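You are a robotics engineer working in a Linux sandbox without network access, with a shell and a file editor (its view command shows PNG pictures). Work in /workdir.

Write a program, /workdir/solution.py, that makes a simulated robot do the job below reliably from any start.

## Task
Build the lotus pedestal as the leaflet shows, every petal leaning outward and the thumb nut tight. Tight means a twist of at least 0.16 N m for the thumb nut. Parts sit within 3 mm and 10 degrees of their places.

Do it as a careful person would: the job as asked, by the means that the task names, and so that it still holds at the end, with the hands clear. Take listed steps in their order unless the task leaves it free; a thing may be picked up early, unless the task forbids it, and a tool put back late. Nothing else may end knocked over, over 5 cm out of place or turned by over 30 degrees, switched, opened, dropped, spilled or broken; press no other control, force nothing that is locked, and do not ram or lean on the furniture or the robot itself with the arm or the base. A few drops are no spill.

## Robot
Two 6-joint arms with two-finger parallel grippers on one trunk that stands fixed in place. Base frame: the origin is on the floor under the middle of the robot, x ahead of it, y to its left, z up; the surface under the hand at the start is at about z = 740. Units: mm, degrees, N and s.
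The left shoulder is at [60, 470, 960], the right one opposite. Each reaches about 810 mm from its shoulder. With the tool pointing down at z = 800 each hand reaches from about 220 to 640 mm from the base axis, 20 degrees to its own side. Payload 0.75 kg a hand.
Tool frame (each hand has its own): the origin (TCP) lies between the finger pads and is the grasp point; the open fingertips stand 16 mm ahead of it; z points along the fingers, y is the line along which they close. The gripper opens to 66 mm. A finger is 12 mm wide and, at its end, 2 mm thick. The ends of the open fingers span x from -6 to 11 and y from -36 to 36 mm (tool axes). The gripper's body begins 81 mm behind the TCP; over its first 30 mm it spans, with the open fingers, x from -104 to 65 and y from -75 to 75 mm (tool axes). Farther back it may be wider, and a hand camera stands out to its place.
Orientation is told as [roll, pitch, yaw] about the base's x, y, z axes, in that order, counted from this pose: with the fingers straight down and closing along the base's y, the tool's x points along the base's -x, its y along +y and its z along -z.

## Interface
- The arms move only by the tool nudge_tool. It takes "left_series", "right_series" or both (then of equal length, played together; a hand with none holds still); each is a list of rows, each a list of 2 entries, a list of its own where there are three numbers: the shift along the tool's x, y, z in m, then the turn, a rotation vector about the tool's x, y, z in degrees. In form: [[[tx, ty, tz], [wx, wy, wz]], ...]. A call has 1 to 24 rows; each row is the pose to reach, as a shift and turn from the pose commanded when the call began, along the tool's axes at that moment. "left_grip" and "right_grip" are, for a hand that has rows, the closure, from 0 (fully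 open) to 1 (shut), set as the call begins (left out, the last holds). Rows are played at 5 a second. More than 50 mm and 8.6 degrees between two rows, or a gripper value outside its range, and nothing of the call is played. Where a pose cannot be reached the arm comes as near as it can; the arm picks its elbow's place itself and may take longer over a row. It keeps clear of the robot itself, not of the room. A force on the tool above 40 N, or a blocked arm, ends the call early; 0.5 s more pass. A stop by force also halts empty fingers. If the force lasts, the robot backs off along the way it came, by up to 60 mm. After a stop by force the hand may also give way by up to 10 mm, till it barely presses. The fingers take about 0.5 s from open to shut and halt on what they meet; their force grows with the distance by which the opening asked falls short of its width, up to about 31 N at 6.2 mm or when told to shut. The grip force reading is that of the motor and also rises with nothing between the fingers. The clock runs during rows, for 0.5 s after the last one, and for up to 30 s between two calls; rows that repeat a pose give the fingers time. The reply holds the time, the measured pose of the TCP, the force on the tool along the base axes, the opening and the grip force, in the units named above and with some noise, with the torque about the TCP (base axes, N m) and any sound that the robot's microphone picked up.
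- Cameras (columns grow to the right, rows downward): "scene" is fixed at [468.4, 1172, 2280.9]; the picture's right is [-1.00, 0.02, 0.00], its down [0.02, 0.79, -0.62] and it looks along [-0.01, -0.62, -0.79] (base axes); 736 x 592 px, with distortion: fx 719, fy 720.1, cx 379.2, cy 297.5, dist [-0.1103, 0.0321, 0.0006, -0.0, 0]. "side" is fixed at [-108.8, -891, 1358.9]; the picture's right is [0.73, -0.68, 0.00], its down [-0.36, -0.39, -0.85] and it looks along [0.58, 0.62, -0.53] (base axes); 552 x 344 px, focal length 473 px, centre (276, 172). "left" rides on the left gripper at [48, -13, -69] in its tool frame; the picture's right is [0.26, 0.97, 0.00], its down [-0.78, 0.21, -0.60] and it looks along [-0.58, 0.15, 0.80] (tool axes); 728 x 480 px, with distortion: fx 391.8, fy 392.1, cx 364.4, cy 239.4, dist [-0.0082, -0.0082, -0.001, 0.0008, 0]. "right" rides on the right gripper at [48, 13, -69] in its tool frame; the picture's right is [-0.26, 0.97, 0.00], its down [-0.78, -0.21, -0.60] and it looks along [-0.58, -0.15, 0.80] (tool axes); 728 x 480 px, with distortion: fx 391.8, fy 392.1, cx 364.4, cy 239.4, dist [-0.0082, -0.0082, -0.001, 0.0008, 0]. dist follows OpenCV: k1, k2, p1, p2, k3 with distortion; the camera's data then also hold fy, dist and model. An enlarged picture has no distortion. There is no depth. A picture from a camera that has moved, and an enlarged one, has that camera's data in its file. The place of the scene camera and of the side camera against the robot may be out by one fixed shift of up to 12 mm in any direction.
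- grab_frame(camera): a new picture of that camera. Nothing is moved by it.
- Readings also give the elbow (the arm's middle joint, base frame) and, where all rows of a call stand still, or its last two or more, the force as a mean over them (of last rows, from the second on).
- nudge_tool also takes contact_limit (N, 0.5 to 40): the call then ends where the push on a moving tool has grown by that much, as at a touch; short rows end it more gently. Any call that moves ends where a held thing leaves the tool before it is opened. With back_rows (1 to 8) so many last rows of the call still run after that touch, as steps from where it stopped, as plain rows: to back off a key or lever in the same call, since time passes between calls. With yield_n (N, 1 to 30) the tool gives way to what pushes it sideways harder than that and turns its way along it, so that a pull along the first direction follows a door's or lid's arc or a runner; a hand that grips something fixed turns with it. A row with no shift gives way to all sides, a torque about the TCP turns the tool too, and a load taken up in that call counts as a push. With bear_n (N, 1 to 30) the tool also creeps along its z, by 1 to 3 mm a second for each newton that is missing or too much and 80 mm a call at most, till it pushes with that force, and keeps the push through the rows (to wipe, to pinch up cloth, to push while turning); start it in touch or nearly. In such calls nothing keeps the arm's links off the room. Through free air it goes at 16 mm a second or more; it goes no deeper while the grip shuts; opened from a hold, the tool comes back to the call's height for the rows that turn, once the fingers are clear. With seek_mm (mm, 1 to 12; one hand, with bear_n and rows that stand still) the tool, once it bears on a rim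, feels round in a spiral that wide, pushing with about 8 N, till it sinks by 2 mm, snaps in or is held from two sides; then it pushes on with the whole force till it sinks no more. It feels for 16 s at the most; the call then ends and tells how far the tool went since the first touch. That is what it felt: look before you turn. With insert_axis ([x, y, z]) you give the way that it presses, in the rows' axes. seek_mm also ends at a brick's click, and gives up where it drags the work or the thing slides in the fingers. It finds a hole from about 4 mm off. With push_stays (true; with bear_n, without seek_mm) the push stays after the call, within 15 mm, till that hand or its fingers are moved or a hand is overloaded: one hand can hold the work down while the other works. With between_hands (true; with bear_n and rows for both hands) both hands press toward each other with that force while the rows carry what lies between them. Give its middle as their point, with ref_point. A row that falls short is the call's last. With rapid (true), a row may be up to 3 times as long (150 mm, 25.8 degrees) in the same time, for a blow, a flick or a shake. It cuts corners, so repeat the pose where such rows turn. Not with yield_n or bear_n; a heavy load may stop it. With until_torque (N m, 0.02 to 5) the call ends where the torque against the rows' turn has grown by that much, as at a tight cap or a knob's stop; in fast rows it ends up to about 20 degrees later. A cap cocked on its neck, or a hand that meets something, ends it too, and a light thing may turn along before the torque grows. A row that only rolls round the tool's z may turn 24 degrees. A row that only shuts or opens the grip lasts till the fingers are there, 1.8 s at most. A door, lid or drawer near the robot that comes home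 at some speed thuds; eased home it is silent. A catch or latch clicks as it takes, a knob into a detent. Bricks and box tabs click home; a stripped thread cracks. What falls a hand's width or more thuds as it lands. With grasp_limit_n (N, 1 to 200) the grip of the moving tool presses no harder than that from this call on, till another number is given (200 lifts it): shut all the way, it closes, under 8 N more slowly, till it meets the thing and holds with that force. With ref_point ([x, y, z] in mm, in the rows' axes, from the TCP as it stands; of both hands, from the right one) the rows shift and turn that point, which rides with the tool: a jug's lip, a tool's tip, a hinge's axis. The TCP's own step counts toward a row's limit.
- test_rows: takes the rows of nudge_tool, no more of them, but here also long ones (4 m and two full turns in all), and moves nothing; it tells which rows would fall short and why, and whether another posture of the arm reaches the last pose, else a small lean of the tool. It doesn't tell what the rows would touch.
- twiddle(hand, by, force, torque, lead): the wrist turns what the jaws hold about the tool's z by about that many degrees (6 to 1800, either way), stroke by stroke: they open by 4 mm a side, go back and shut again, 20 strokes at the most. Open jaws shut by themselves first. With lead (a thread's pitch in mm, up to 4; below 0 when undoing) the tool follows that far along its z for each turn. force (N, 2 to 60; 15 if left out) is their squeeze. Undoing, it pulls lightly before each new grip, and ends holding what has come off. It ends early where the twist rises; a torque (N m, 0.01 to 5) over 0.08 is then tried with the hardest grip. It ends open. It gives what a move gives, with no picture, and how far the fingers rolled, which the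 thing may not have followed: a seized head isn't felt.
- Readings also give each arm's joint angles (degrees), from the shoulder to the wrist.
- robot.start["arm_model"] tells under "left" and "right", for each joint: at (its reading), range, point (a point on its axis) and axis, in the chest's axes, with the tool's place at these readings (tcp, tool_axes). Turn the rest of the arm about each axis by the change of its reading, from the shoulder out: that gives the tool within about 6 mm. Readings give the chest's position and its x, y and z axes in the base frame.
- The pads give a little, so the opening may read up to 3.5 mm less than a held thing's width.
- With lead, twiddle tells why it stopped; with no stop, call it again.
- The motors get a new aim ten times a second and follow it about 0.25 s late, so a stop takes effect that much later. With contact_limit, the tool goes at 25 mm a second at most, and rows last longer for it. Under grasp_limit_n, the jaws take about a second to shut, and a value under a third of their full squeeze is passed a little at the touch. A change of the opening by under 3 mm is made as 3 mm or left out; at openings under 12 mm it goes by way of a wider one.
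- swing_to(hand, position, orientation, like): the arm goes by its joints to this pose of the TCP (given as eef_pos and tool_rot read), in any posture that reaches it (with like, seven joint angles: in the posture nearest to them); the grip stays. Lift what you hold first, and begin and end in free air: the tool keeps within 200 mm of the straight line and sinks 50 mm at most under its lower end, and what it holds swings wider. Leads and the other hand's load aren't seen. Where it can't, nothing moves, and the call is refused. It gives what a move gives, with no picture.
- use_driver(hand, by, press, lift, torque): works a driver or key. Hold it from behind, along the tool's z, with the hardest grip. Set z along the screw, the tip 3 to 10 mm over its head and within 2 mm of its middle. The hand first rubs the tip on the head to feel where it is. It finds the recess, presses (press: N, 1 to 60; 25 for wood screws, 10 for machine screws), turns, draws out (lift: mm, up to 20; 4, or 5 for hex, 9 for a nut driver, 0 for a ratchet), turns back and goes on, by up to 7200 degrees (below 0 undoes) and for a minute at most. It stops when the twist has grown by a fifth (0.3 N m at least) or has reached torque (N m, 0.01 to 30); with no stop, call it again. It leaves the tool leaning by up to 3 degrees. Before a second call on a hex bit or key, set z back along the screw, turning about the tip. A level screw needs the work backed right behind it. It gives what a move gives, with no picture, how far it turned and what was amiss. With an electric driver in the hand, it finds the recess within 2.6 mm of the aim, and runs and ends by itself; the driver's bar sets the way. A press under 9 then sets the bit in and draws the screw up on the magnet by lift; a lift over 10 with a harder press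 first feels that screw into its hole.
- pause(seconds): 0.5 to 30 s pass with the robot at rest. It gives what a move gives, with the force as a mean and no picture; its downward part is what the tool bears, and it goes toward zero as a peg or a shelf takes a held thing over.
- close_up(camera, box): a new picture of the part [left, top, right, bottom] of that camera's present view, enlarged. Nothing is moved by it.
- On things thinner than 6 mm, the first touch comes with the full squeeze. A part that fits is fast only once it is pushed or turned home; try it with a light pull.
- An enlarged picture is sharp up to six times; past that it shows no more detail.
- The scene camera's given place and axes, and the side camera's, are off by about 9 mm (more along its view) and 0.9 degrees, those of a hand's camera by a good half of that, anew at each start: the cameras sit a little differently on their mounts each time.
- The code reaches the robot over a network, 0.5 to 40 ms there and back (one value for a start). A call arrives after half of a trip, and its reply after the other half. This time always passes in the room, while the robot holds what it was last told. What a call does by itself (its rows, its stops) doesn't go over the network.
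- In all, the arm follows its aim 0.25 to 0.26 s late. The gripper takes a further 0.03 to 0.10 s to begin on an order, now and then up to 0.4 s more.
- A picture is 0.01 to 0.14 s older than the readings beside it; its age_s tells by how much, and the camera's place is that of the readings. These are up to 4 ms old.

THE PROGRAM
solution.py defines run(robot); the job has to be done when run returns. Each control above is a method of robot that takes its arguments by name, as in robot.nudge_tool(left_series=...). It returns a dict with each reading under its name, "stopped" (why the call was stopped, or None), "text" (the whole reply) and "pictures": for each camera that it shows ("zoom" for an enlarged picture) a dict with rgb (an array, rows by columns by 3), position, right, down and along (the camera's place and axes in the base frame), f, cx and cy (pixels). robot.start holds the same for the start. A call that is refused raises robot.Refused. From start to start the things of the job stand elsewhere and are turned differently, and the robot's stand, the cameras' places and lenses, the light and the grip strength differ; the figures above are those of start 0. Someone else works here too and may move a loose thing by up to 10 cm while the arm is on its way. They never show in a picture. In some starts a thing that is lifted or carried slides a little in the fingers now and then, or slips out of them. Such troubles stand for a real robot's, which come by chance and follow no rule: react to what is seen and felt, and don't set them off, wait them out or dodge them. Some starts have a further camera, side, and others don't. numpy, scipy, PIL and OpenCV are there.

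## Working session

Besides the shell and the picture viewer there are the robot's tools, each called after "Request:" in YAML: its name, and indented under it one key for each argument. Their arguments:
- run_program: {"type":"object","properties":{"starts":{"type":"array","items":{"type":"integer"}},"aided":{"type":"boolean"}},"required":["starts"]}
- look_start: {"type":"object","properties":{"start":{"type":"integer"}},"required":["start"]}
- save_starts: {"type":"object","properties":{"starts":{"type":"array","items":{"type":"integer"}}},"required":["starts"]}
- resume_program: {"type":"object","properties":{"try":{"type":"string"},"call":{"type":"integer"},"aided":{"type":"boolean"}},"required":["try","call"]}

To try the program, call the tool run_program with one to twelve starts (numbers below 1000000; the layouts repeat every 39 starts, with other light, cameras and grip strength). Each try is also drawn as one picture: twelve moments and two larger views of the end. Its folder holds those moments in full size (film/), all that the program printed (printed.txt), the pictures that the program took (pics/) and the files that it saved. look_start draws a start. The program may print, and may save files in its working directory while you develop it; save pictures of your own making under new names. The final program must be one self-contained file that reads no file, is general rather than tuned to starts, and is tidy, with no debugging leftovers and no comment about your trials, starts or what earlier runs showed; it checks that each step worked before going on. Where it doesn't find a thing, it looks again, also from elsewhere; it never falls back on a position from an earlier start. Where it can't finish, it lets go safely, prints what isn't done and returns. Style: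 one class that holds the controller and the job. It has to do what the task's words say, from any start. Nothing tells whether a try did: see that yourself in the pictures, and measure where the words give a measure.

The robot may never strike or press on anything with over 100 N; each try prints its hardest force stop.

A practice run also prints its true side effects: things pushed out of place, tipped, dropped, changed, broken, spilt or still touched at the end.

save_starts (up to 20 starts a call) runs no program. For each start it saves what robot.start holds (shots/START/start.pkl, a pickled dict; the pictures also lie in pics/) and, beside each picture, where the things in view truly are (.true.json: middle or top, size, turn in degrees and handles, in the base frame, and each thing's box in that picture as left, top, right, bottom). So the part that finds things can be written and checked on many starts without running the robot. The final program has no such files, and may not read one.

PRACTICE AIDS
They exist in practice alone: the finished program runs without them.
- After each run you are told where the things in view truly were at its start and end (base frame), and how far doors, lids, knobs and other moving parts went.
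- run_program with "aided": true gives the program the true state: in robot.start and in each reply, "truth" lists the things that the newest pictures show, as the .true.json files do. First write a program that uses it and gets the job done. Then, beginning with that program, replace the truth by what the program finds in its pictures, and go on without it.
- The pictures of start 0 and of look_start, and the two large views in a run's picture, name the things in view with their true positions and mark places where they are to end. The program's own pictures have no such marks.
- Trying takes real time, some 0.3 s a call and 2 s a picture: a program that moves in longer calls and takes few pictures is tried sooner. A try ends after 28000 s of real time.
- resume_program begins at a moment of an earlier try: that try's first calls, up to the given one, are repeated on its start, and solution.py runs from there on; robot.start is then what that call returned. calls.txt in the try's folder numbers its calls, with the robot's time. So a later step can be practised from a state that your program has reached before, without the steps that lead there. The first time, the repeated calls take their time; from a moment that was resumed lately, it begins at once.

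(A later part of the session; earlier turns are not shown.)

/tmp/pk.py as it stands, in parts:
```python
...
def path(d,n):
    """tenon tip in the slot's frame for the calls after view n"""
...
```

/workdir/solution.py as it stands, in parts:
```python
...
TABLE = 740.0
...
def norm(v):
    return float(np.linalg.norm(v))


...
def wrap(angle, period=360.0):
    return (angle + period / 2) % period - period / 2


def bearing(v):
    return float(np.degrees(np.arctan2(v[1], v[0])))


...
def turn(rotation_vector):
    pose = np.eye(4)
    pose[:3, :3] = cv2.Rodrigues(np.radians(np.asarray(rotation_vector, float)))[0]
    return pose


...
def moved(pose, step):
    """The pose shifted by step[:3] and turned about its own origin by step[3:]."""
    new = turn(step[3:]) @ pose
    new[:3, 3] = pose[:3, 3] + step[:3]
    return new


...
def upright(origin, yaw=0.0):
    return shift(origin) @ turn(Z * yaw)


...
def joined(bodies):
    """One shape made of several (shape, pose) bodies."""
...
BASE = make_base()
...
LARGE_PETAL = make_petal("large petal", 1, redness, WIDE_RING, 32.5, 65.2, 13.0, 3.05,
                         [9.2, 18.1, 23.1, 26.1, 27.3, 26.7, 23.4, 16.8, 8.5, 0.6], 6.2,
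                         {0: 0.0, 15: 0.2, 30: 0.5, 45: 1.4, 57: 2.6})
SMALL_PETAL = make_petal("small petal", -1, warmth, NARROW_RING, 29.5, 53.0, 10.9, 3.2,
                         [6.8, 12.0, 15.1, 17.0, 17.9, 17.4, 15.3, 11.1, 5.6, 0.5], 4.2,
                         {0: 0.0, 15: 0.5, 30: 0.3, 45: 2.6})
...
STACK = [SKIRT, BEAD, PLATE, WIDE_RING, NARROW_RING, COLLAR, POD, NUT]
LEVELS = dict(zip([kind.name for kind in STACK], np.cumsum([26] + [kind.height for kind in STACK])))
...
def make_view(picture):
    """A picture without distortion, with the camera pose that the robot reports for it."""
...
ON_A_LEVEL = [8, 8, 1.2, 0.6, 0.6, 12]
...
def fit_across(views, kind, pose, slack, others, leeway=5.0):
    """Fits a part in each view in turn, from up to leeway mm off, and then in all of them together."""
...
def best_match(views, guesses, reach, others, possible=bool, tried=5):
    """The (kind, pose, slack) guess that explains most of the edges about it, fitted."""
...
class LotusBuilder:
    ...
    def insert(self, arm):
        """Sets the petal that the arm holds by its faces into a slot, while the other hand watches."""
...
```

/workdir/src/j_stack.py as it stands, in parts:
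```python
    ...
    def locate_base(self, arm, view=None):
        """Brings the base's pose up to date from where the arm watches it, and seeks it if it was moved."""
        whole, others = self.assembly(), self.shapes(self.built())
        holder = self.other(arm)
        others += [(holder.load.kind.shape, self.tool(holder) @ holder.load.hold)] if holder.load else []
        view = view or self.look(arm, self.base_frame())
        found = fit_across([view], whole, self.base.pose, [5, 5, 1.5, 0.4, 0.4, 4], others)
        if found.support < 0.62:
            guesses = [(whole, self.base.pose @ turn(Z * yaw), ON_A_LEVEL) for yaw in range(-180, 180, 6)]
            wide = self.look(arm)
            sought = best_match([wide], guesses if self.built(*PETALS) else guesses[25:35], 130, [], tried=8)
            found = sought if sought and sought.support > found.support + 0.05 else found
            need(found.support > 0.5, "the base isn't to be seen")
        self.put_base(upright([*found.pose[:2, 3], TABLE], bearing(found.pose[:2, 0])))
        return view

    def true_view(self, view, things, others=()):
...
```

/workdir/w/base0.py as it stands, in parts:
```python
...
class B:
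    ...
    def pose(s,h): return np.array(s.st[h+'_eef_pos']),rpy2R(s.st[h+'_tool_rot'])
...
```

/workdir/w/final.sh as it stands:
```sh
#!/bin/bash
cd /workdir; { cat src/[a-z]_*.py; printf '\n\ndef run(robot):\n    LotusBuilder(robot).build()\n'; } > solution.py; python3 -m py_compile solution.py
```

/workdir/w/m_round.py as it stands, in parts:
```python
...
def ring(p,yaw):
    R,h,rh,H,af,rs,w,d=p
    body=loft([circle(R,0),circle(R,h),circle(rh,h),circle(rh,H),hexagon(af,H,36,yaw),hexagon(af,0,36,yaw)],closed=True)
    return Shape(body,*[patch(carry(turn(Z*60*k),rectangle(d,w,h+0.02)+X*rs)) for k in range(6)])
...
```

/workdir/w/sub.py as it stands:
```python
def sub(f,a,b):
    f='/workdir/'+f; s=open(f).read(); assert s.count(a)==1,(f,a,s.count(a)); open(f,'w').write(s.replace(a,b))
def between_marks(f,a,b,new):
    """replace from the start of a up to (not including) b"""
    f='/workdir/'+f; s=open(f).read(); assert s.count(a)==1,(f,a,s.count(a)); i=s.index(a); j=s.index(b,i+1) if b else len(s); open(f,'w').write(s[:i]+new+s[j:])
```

View /tmp/m.png

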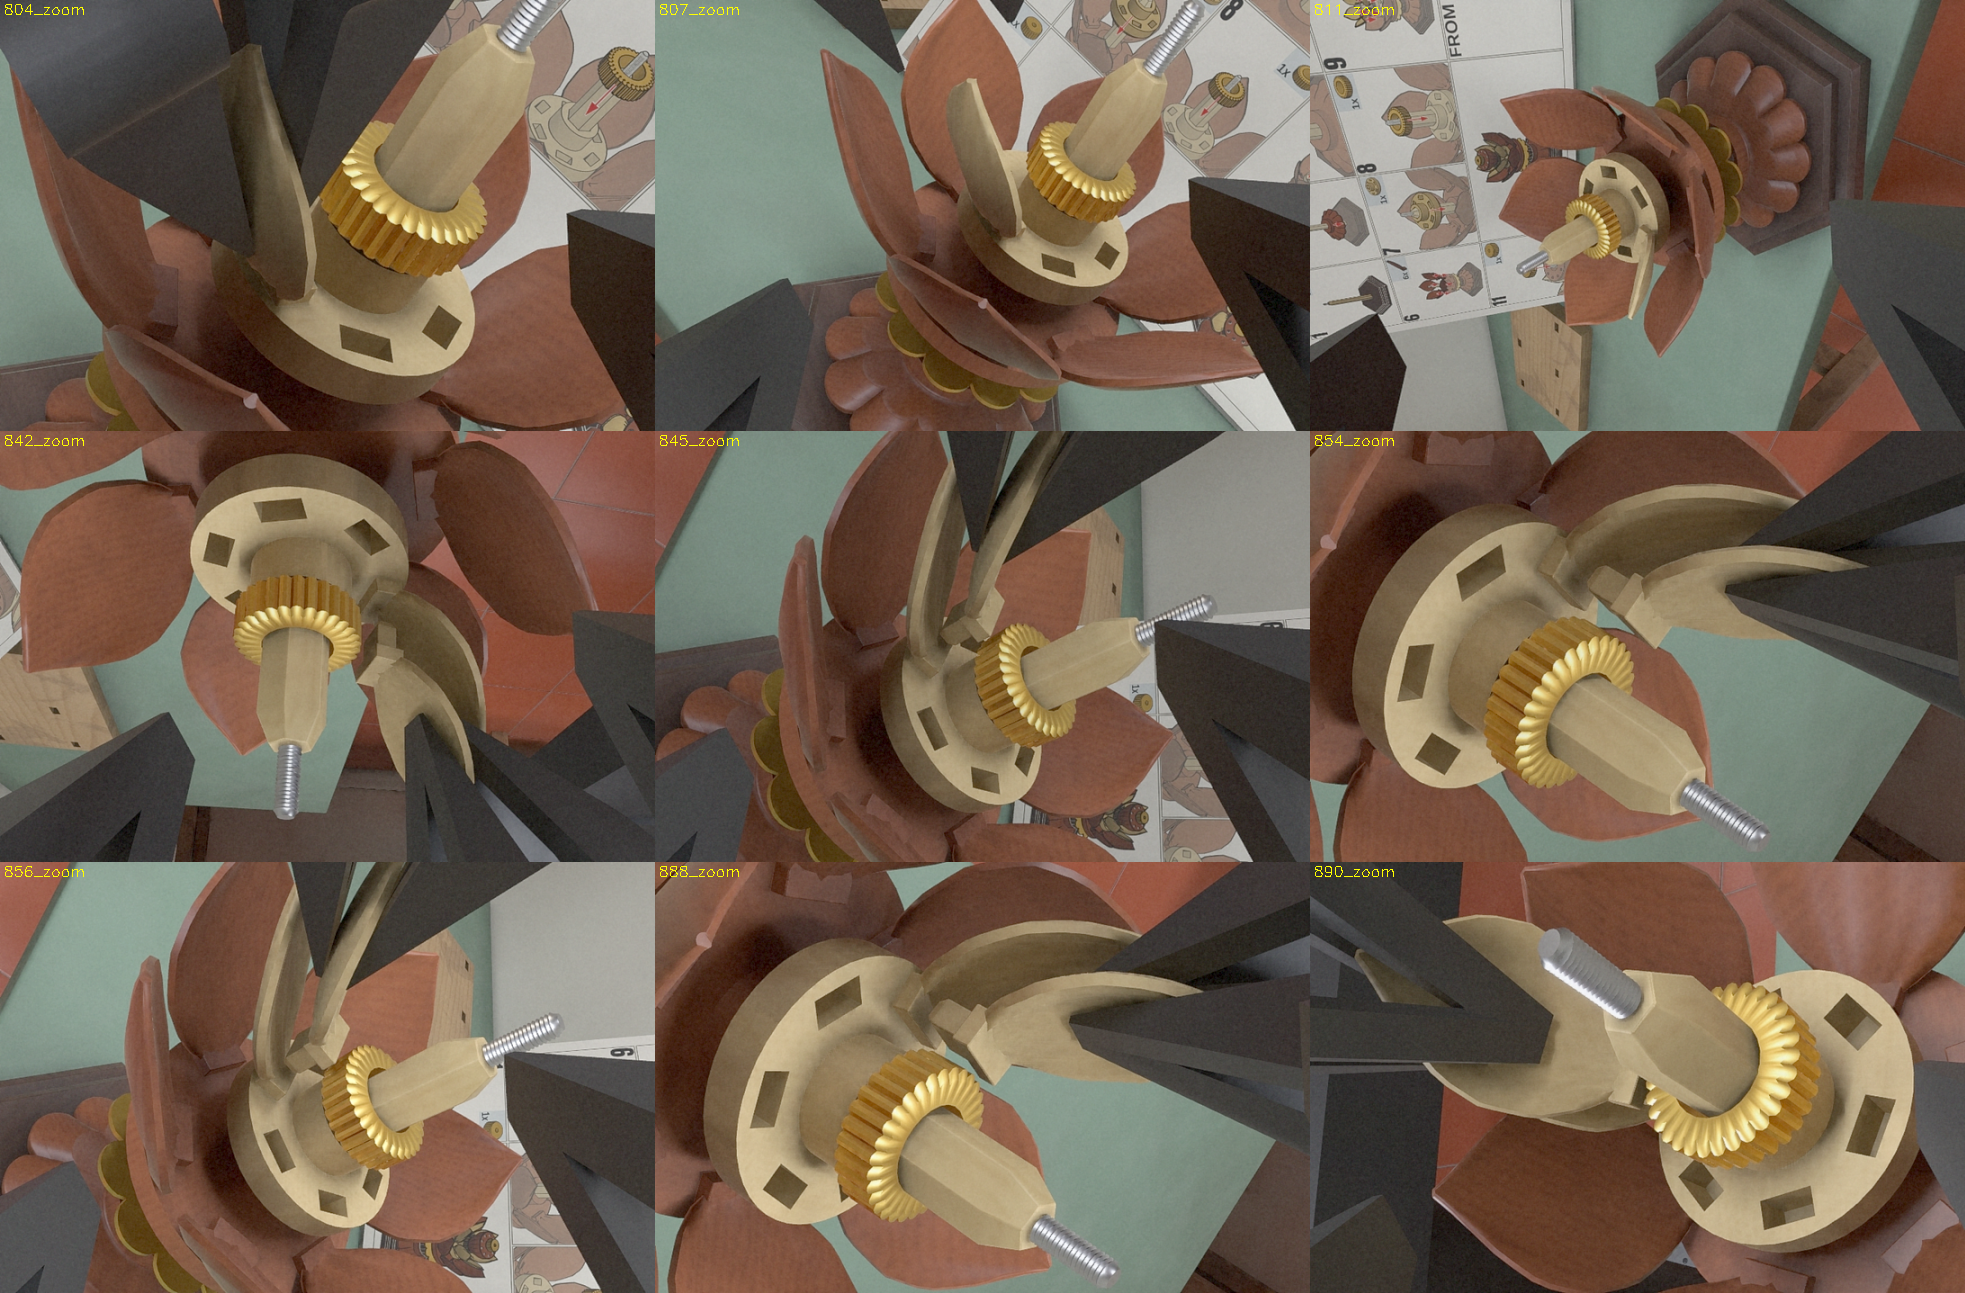

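```bash
cd /workdir && sed -n 1,39p src/j_stack.py; grep -n "^def best_match" -A32 src/d_vision.py; grep -n "^def fit_across" -A28 src/d_vision.py; grep -n "^def view_of\|^def make_view\|^def .*picture" -A22 src/d_vision.py | head -60; grep -n "    def look(" -A32 src/*.py | cut -d- -f3- | cut -c1-150; grep -n "^LEVELS\|^ON_A_LEVEL" -A2 src/*.py
```

```text
    # ------------------------------------------------------------ the base and its post

    def put_base(self, pose):
        for thing in self.built():
            thing.pose = pose @ thing.seat

    def assembly(self):
        """The base with all that is built onto it, as one kind of thing."""
        return Record(shape=joined([(thing.kind.shape, thing.seat) for thing in self.built()]), tint=None)

    def watch(self, arm, frame_points=None):
        """Takes a free hand to where it has the whole base in view, out of the other's way."""
        toward = self.azimuth_of(arm, self.base.pose[:3, 3])
        wishes = [(abs(aside) / 30 + abs(rise - 38) / 20 + abs(distance - 370) / 50,
                   toward + aside * arm.side, rise, distance)
                  for aside in (10, -10, 30, -35, 55) for rise in (38, 50, 26, 64) for distance in (370, 300)]
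        points = carry(self.base.pose, [[0, 0, 60], [0, 0, POST_TOP]])
        frame_points = self.base_frame() if frame_points is None else frame_points
        view = self.look_at(arm, points, wishes, self.built(), frame_points)
        if view is None and not self.other(arm).load and self.park(self.other(arm)):
            view = self.look_at(arm, points, wishes, self.built(), frame_points)
        return need(view, "can't get a look at the base")

    def side_views(self, arm, points, frame_points, earlier=()):
        """Close views of points, from well apart, as many as make two with the earlier ones."""
        target, views = points.mean(0), list(earlier)
        toward = self.azimuth_of(arm, target)
        for _ in range(2 - len(earlier)):
            taken = [(view.pose[:3, 3] - target) * [1, 1, 0] for view in views]
            wishes = [(abs(rise - 35) / 50 + distance / 120 + (not taken) * (abs(aside) < 30) * 0.4
                       + sum(max(60 - angle_between(eye, heading(toward + aside)), 0) / 12 for eye in taken),
                       toward + aside, rise, distance)
                      for aside in range(-75, 91, 15) for rise in (22, 35, 50) for distance in (170, 220)]
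            views += filter(None, [self.look_at(arm, points, wishes, frame_points=frame_points)])
        return views[len(earlier):]

    def base_frame(self):
        return carry(self.base.pose, np.vstack([circle(95, 0, 8), circle(60, POST_TOP + 30, 8)]))

276:def best_match(views, guesses, reach, others, possible=bool, tried=5):
277-    """The (kind, pose, slack) guess that explains most of the edges about it, fitted."""
278-    slid = [(*slide(views[0], kind.shape, pose, reach or kind.solid.radius * 0.7 + 6, others, level=True), kind, slack)
279-            for kind, pose, slack in guesses]
280-    slid.sort(key=lambda entry: -entry[1])
281-    chosen = [entry for index, entry in enumerate(slid)
282-              if sum(earlier[2] is entry[2] for earlier in slid[:index]) < tried and entry[1] > 0.45 * slid[0][1]]
283-    fits = [fit_across(views, kind, pose, slack, others) for pose, _, kind, slack in chosen]
284-    return next(filter(possible, sorted(fits, key=merit, reverse=True)), None)
285-
286-
287-def merit(found):
288-    return (found.support - 0.5) * np.sqrt(found.length) if found else -np.inf
289-
290-
291-def identify(views, pixel, kinds, others, possible, level=TABLE, reach=None):
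292-    """What shows at a pixel of the first view, or None."""
293-    def guesses(attitudes, slack, lift):
294-        for kind in kinds:
295-            for attitude in attitudes(kind):
296-                pose = rested(kind, attitude, level + lift)
297-                middle = carry(pose, kind.solid.middle)
298-                yield kind, shift(on_level(views[0], pixel, middle[2]) - middle) @ pose, slack
299-
300-    found = best_match(views, guesses(usual_attitudes, ON_A_LEVEL, 0), reach, others, possible)
301-    if found and found.support > 0.5 and is_one_of(found.kind, PETALS):
302-        freed = fit_across(views, found.kind, found.pose, ANYHOW, others)
303-        found = freed if freed.support > found.support + 0.04 and possible(freed) else found
304-    if reach is None and not (found and found.support > 0.8):
305-        odd = best_match(views, guesses(odd_attitudes, ANYHOW, 2), reach, others, possible, tried=12)
306-        found = odd if odd and merit(odd) > merit(found) * 1.2 else found
307-    return found if found and found.support > 0.6 and found.share > 0.25 else None
308-
249:def fit_across(views, kind, pose, slack, others, leeway=5.0):
250-    """Fits a part in each view in turn, from up to leeway mm off, and then in all of them together."""
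251-    def counts(found):
252-        return found.support > 0.45 and (found.share > 0.15 or found.length > 1000)
253-
254-    expected, prior, single = pose, np.diag(np.power(slack, -2.0)), len(views) == 1
255-    for view in views:
256-        reach = int(np.clip(leeway * view.f / norm(pose[:3, 3] - view.pose[:3, 3]), 8, 40))
257-        found = fit(view, kind.shape, pose, slack, others, kind.tint, (reach, reach * 2 // 3, reach // 3 + 2, 4))
258-        if counts(found):
259-            pose, slack = found.pose, found.spread + doubt_of(view, kind.shape, pose)
260-    doubts = [doubt_of(view, kind.shape, pose, 0.15 if single else 1.0) for view in views]
261-    checks = [fit(view, kind.shape, pose, doubt, others, kind.tint, (4,) if single else (9, 4))
262-              for view, doubt in zip(views, doubts)]
263-    stiffness, pull = prior, prior @ step_between(pose, expected)
264-    for check, weight in zip(checks, np.linalg.inv(doubts)):
265-        if counts(check):
266-            stiffness = stiffness + weight - weight @ check.spread @ weight
267-            pull = pull + weight @ step_between(pose, check.pose)
268-    pose = moved(pose, np.linalg.solve(stiffness, pull))
269-    sight, sunk = pose[:3, 3] - views[0].pose[:3, 3], TABLE - 2.5 - corners_of(kind, pose)[:, 2].min()
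270-    shares = np.array([check.share for check in checks]) + 1e-6
271-    support = float(shares ** 2 @ [check.support for check in checks] / (shares ** 2).sum())
272-    return Record(kind=kind, pose=shift(sight * max(sunk, 0) / min(sight[2], -30)) @ pose, length=checks[0].length,
273-                  share=shares.max(), support=support)
274-
275-
276-def best_match(views, guesses, reach, others, possible=bool, tried=5):
277-    """The (kind, pose, slack) guess that explains most of the edges about it, fitted."""
3:def make_view(picture):
4-    """A picture without distortion, with the camera pose that the robot reports for it."""
5-    rgb, f = np.ascontiguousarray(picture["rgb"]), picture["f"]
6-    if "dist" in picture:
7-        lens = np.array([[f, 0, picture["cx"]], [0, picture["fy"], picture["cy"]], [0, 0, 1]])
8-        plain = lens.copy()
9-        plain[1, 1] = f
10-        rgb = cv2.undistort(rgb, lens, np.array(picture["dist"], float), None, plain)
11-    pose = frame(picture["position"], picture["along"], picture["right"])
12-    return Record(smooth=cv2.GaussianBlur(rgb.astype(np.float32), (0, 0), 1.0), f=f, pose=pose, reported=pose,
13-                  middle=np.array([picture["cx"], picture["cy"]]), size=np.array(rgb.shape[1::-1]),
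14-                  covers=[], slopes=None, error=1.2)
15-
16-
17-def project(view, points):
18-    local = carry(inverse(view.pose), points)
19-    return view.middle + view.f * local[..., :2] / np.maximum(local[..., 2:], 1.0)
20-
21-
22-def on_level(view, pixels, height):
23-    """Where the rays through these pixels meet a level plane."""
24-    pixels = np.asarray(pixels, float)
25-    rays = np.concatenate([(pixels - view.middle) / view.f, np.ones_like(pixels[..., :1])], -1)
src/f_control.py:343:    def look(self, arm, points=None, margin=8.0):
        """A picture from the hand's camera; given points, enlarged to them and margin mm around."""
        camera, box = self.camera(arm), None
        if points is not None:
            pixels = np.clip(project(camera, points), 0, camera.size)
            rim = margin * camera.f / norm(np.mean(points, axis=0) - camera.pose[:3, 3])
            share = max(((np.ptp(pixels, axis=0) + 2 * rim) / camera.size).max(), 0.2)
            if share < 0.85:
                half = camera.size * share / 2
                middle = np.clip((pixels.min(0) + pixels.max(0)) / 2, half, camera.size - half)
                box = [int(edge) for edge in np.r_[middle - half, middle + half]]
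        if box:
            view = make_view(self.robot.close_up(camera=arm.name, box=box)["pictures"]["zoom"])
        else:
            view = make_view(self.robot.grab_frame(camera=arm.name)["pictures"][arm.name])
        view.side, view.read, view.covers = arm.side, arm.read, camera.covers
        self.place_view(view)
        return view

    def looking_pose(self, arm, target, azimuth, rise, distance, roll=0.0, row=130):
        """The tool pose whose camera sees the target in that picture row, from that direction.

        Without roll, the camera is on top of the hand and the picture is level.
        """
        sight = -heading(azimuth, rise)
        camera = frame(target - distance * sight, sight, heading(azimuth + 90)) @ turn(Z * roll)
        tip = np.degrees(np.arctan((row - arm.lens["cy"]) / arm.lens["f"]))
        return camera @ turn(X * tip) @ inverse(camera_mount(arm.side) @ arm.mount)

    def look_at(self, arm, points, wishes, spare=(), frame_points=None):
        """Goes to see points from the best of the wished (cost, azimuth, rise, distance) places; a view or None."""
        target = np.mean(points, axis=0)
        other = self.other(arm)
src/c_parts.py:125:LEVELS = dict(zip([kind.name for kind in STACK], np.cumsum([26] + [kind.height for kind in STACK])))
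src/c_parts.py-126-POST_TOP, TENON = 209.0, 10.5
src/c_parts.py-127-PETALS = [LARGE_PETAL, SMALL_PETAL]
--
src/d_vision.py:191:ON_A_LEVEL = [8, 8, 1.2, 0.6, 0.6, 12]
src/d_vision.py-192-ANYHOW = [8, 8, 8, 14, 14, 14]
src/d_vision.py-193-CELL = 4.0
```

```bash
cd /workdir && python3 - <<'E'
import sys; sys.path.insert(0,'w')
from sub import sub
sub('src/j_stack.py','''        """Brings the base's pose up to date from where the arm watches it, and seeks it if it was moved."""
''','''        """Brings the base's pose up to date from where the arm watches it, and seeks it if it was moved.

        It looks much the same every sixth of a turn, so of those turns the nearest to the last is preferred.
        """
''')
sub('src/j_stack.py','''130, [], tried=8)
            found = sought if sought and sought.support > found.support + 0.05 else found
''','''130, [], tried=8)
            if sought and sought.support > found.support + 0.05:
                sixths = round(wrap(bearing(self.base.pose[:2, 0]) - bearing(sought.pose[:2, 0])) / 60)
                alike = fit_across([wide], whole, sought.pose @ turn(Z * 60 * sixths), ON_A_LEVEL, [])
                found = alike if alike.support > max(sought.support - 0.05, 0.5) else sought
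''')
E
bash w/final.sh && python3 w/lint.py
cat > /tmp/t95.py <<'E'
import sys,json,cv2,numpy as np
sys.path.insert(0,'/workdir')
from solution import *
def load(n):
    p='/workdir/runs/040_start95/pics/'+n
    j=json.load(open(p+'.json')); j['rgb']=cv2.imread(p+'.png')[...,::-1]; return make_view(j)
parts=[(BASE.shape,np.eye(4))]
seats={}
for k in STACK[:6]:
    seats[k.name]=upright(Z*LEVELS[k.name],0); parts.append((k.shape,seats[k.name]))
for s in LARGE_PETAL.ring.slots: parts.append((LARGE_PETAL.shape,seats[LARGE_PETAL.ring.name]@s@turn(Y*3)))
parts.append((SMALL_PETAL.shape,seats[SMALL_PETAL.ring.name]@SMALL_PETAL.ring.slots[0]@turn(Y*3)))
whole=Record(shape=joined(parts),tint=None)
for n in ('850_right','884_right'):
    v=load(n)
    base=upright([440,-70,TABLE],0)
    g=[(whole,base@turn(Z*y),ON_A_LEVEL) for y in range(-180,180,6)]
    s=best_match([v],g,130,[],tried=8)
    print(n,s.support,s.pose[:3,3].round(),bearing(s.pose[:2,0]))
    print([round(fit_across([v],whole,s.pose@turn(Z*60*k),ON_A_LEVEL,[]).support,3) for k in range(6)], round(wrap(-bearing(s.pose[:2,0]))/60))
E
time python3 /tmp/t95.py
```

```text
undefined []
unused ['LotusBuilder']
self? set() unused methods {'build'}
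long 0 lines 2801
850_right 0.6964904346664728 [417.  19. 739.] 137.5403787371702
[0.696, 0.669, 0.642, 0.656, 0.659, 0.656] -2
884_right 0.6728208706561806 [410.  13. 739.] 133.59150316689005
[0.694, 0.644, 0.663, 0.615, 0.625, 0.654] -2
real	0m2.136s
user	0m3.606s
sys	0m0.555s
```

```bash
cd /workdir && python3 - <<'E'
import sys; sys.path.insert(0,'w')
from sub import sub
sub('src/j_stack.py','''                found = alike if alike.support > max(sought.support - 0.05, 0.5) else sought
''','''                stayed = norm((sought.pose - self.base.pose)[:2, 3]) < 15
                found = alike if alike.support > max(sought.support - 0.06 * stayed, 0.5) else sought
''')
E
bash w/final.sh && python3 w/lint.py && grep -n "def locate_base" -A22 solution.py && mkdir -p old/c13 && cp -r src solution.py old/c13/ && md5sum solution.py
```

```text
undefined []
unused ['LotusBuilder']
self? set() unused methods {'build'}
long 0 lines 2802
2061:    def locate_base(self, arm, view=None):
2062-        """Brings the base's pose up to date from where the arm watches it, and seeks it if it was moved.
2063-
2064-        It looks much the same every sixth of a turn, so of those turns the nearest to the last is preferred.
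2065-        """
2066-        whole, others = self.assembly(), self.shapes(self.built())
2067-        holder = self.other(arm)
2068-        others += [(holder.load.kind.shape, self.tool(holder) @ holder.load.hold)] if holder.load else []
2069-        view = view or self.look(arm, self.base_frame())
2070-        found = fit_across([view], whole, self.base.pose, [5, 5, 1.5, 0.4, 0.4, 4], others)
2071-        if found.support < 0.62:
2072-            guesses = [(whole, self.base.pose @ turn(Z * yaw), ON_A_LEVEL) for yaw in range(-180, 180, 6)]
2073-            wide = self.look(arm)
2074-            sought = best_match([wide], guesses if self.built(*PETALS) else guesses[25:35], 130, [], tried=8)
2075-            if sought and sought.support > found.support + 0.05:
2076-                sixths = round(wrap(bearing(self.base.pose[:2, 0]) - bearing(sought.pose[:2, 0])) / 60)
2077-                alike = fit_across([wide], whole, sought.pose @ turn(Z * 60 * sixths), ON_A_LEVEL, [])
2078-                stayed = norm((sought.pose - self.base.pose)[:2, 3]) < 15
2079-                found = alike if alike.support > max(sought.support - 0.06 * stayed, 0.5) else sought
2080-            need(found.support > 0.5, "the base isn't to be seen")
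2081-        self.put_base(upright([*found.pose[:2, 3], TABLE], bearing(found.pose[:2, 0])))
2082-        return view
2083-
ac87b547011b8062e83ff90d89cd3d9e  solution.py
```

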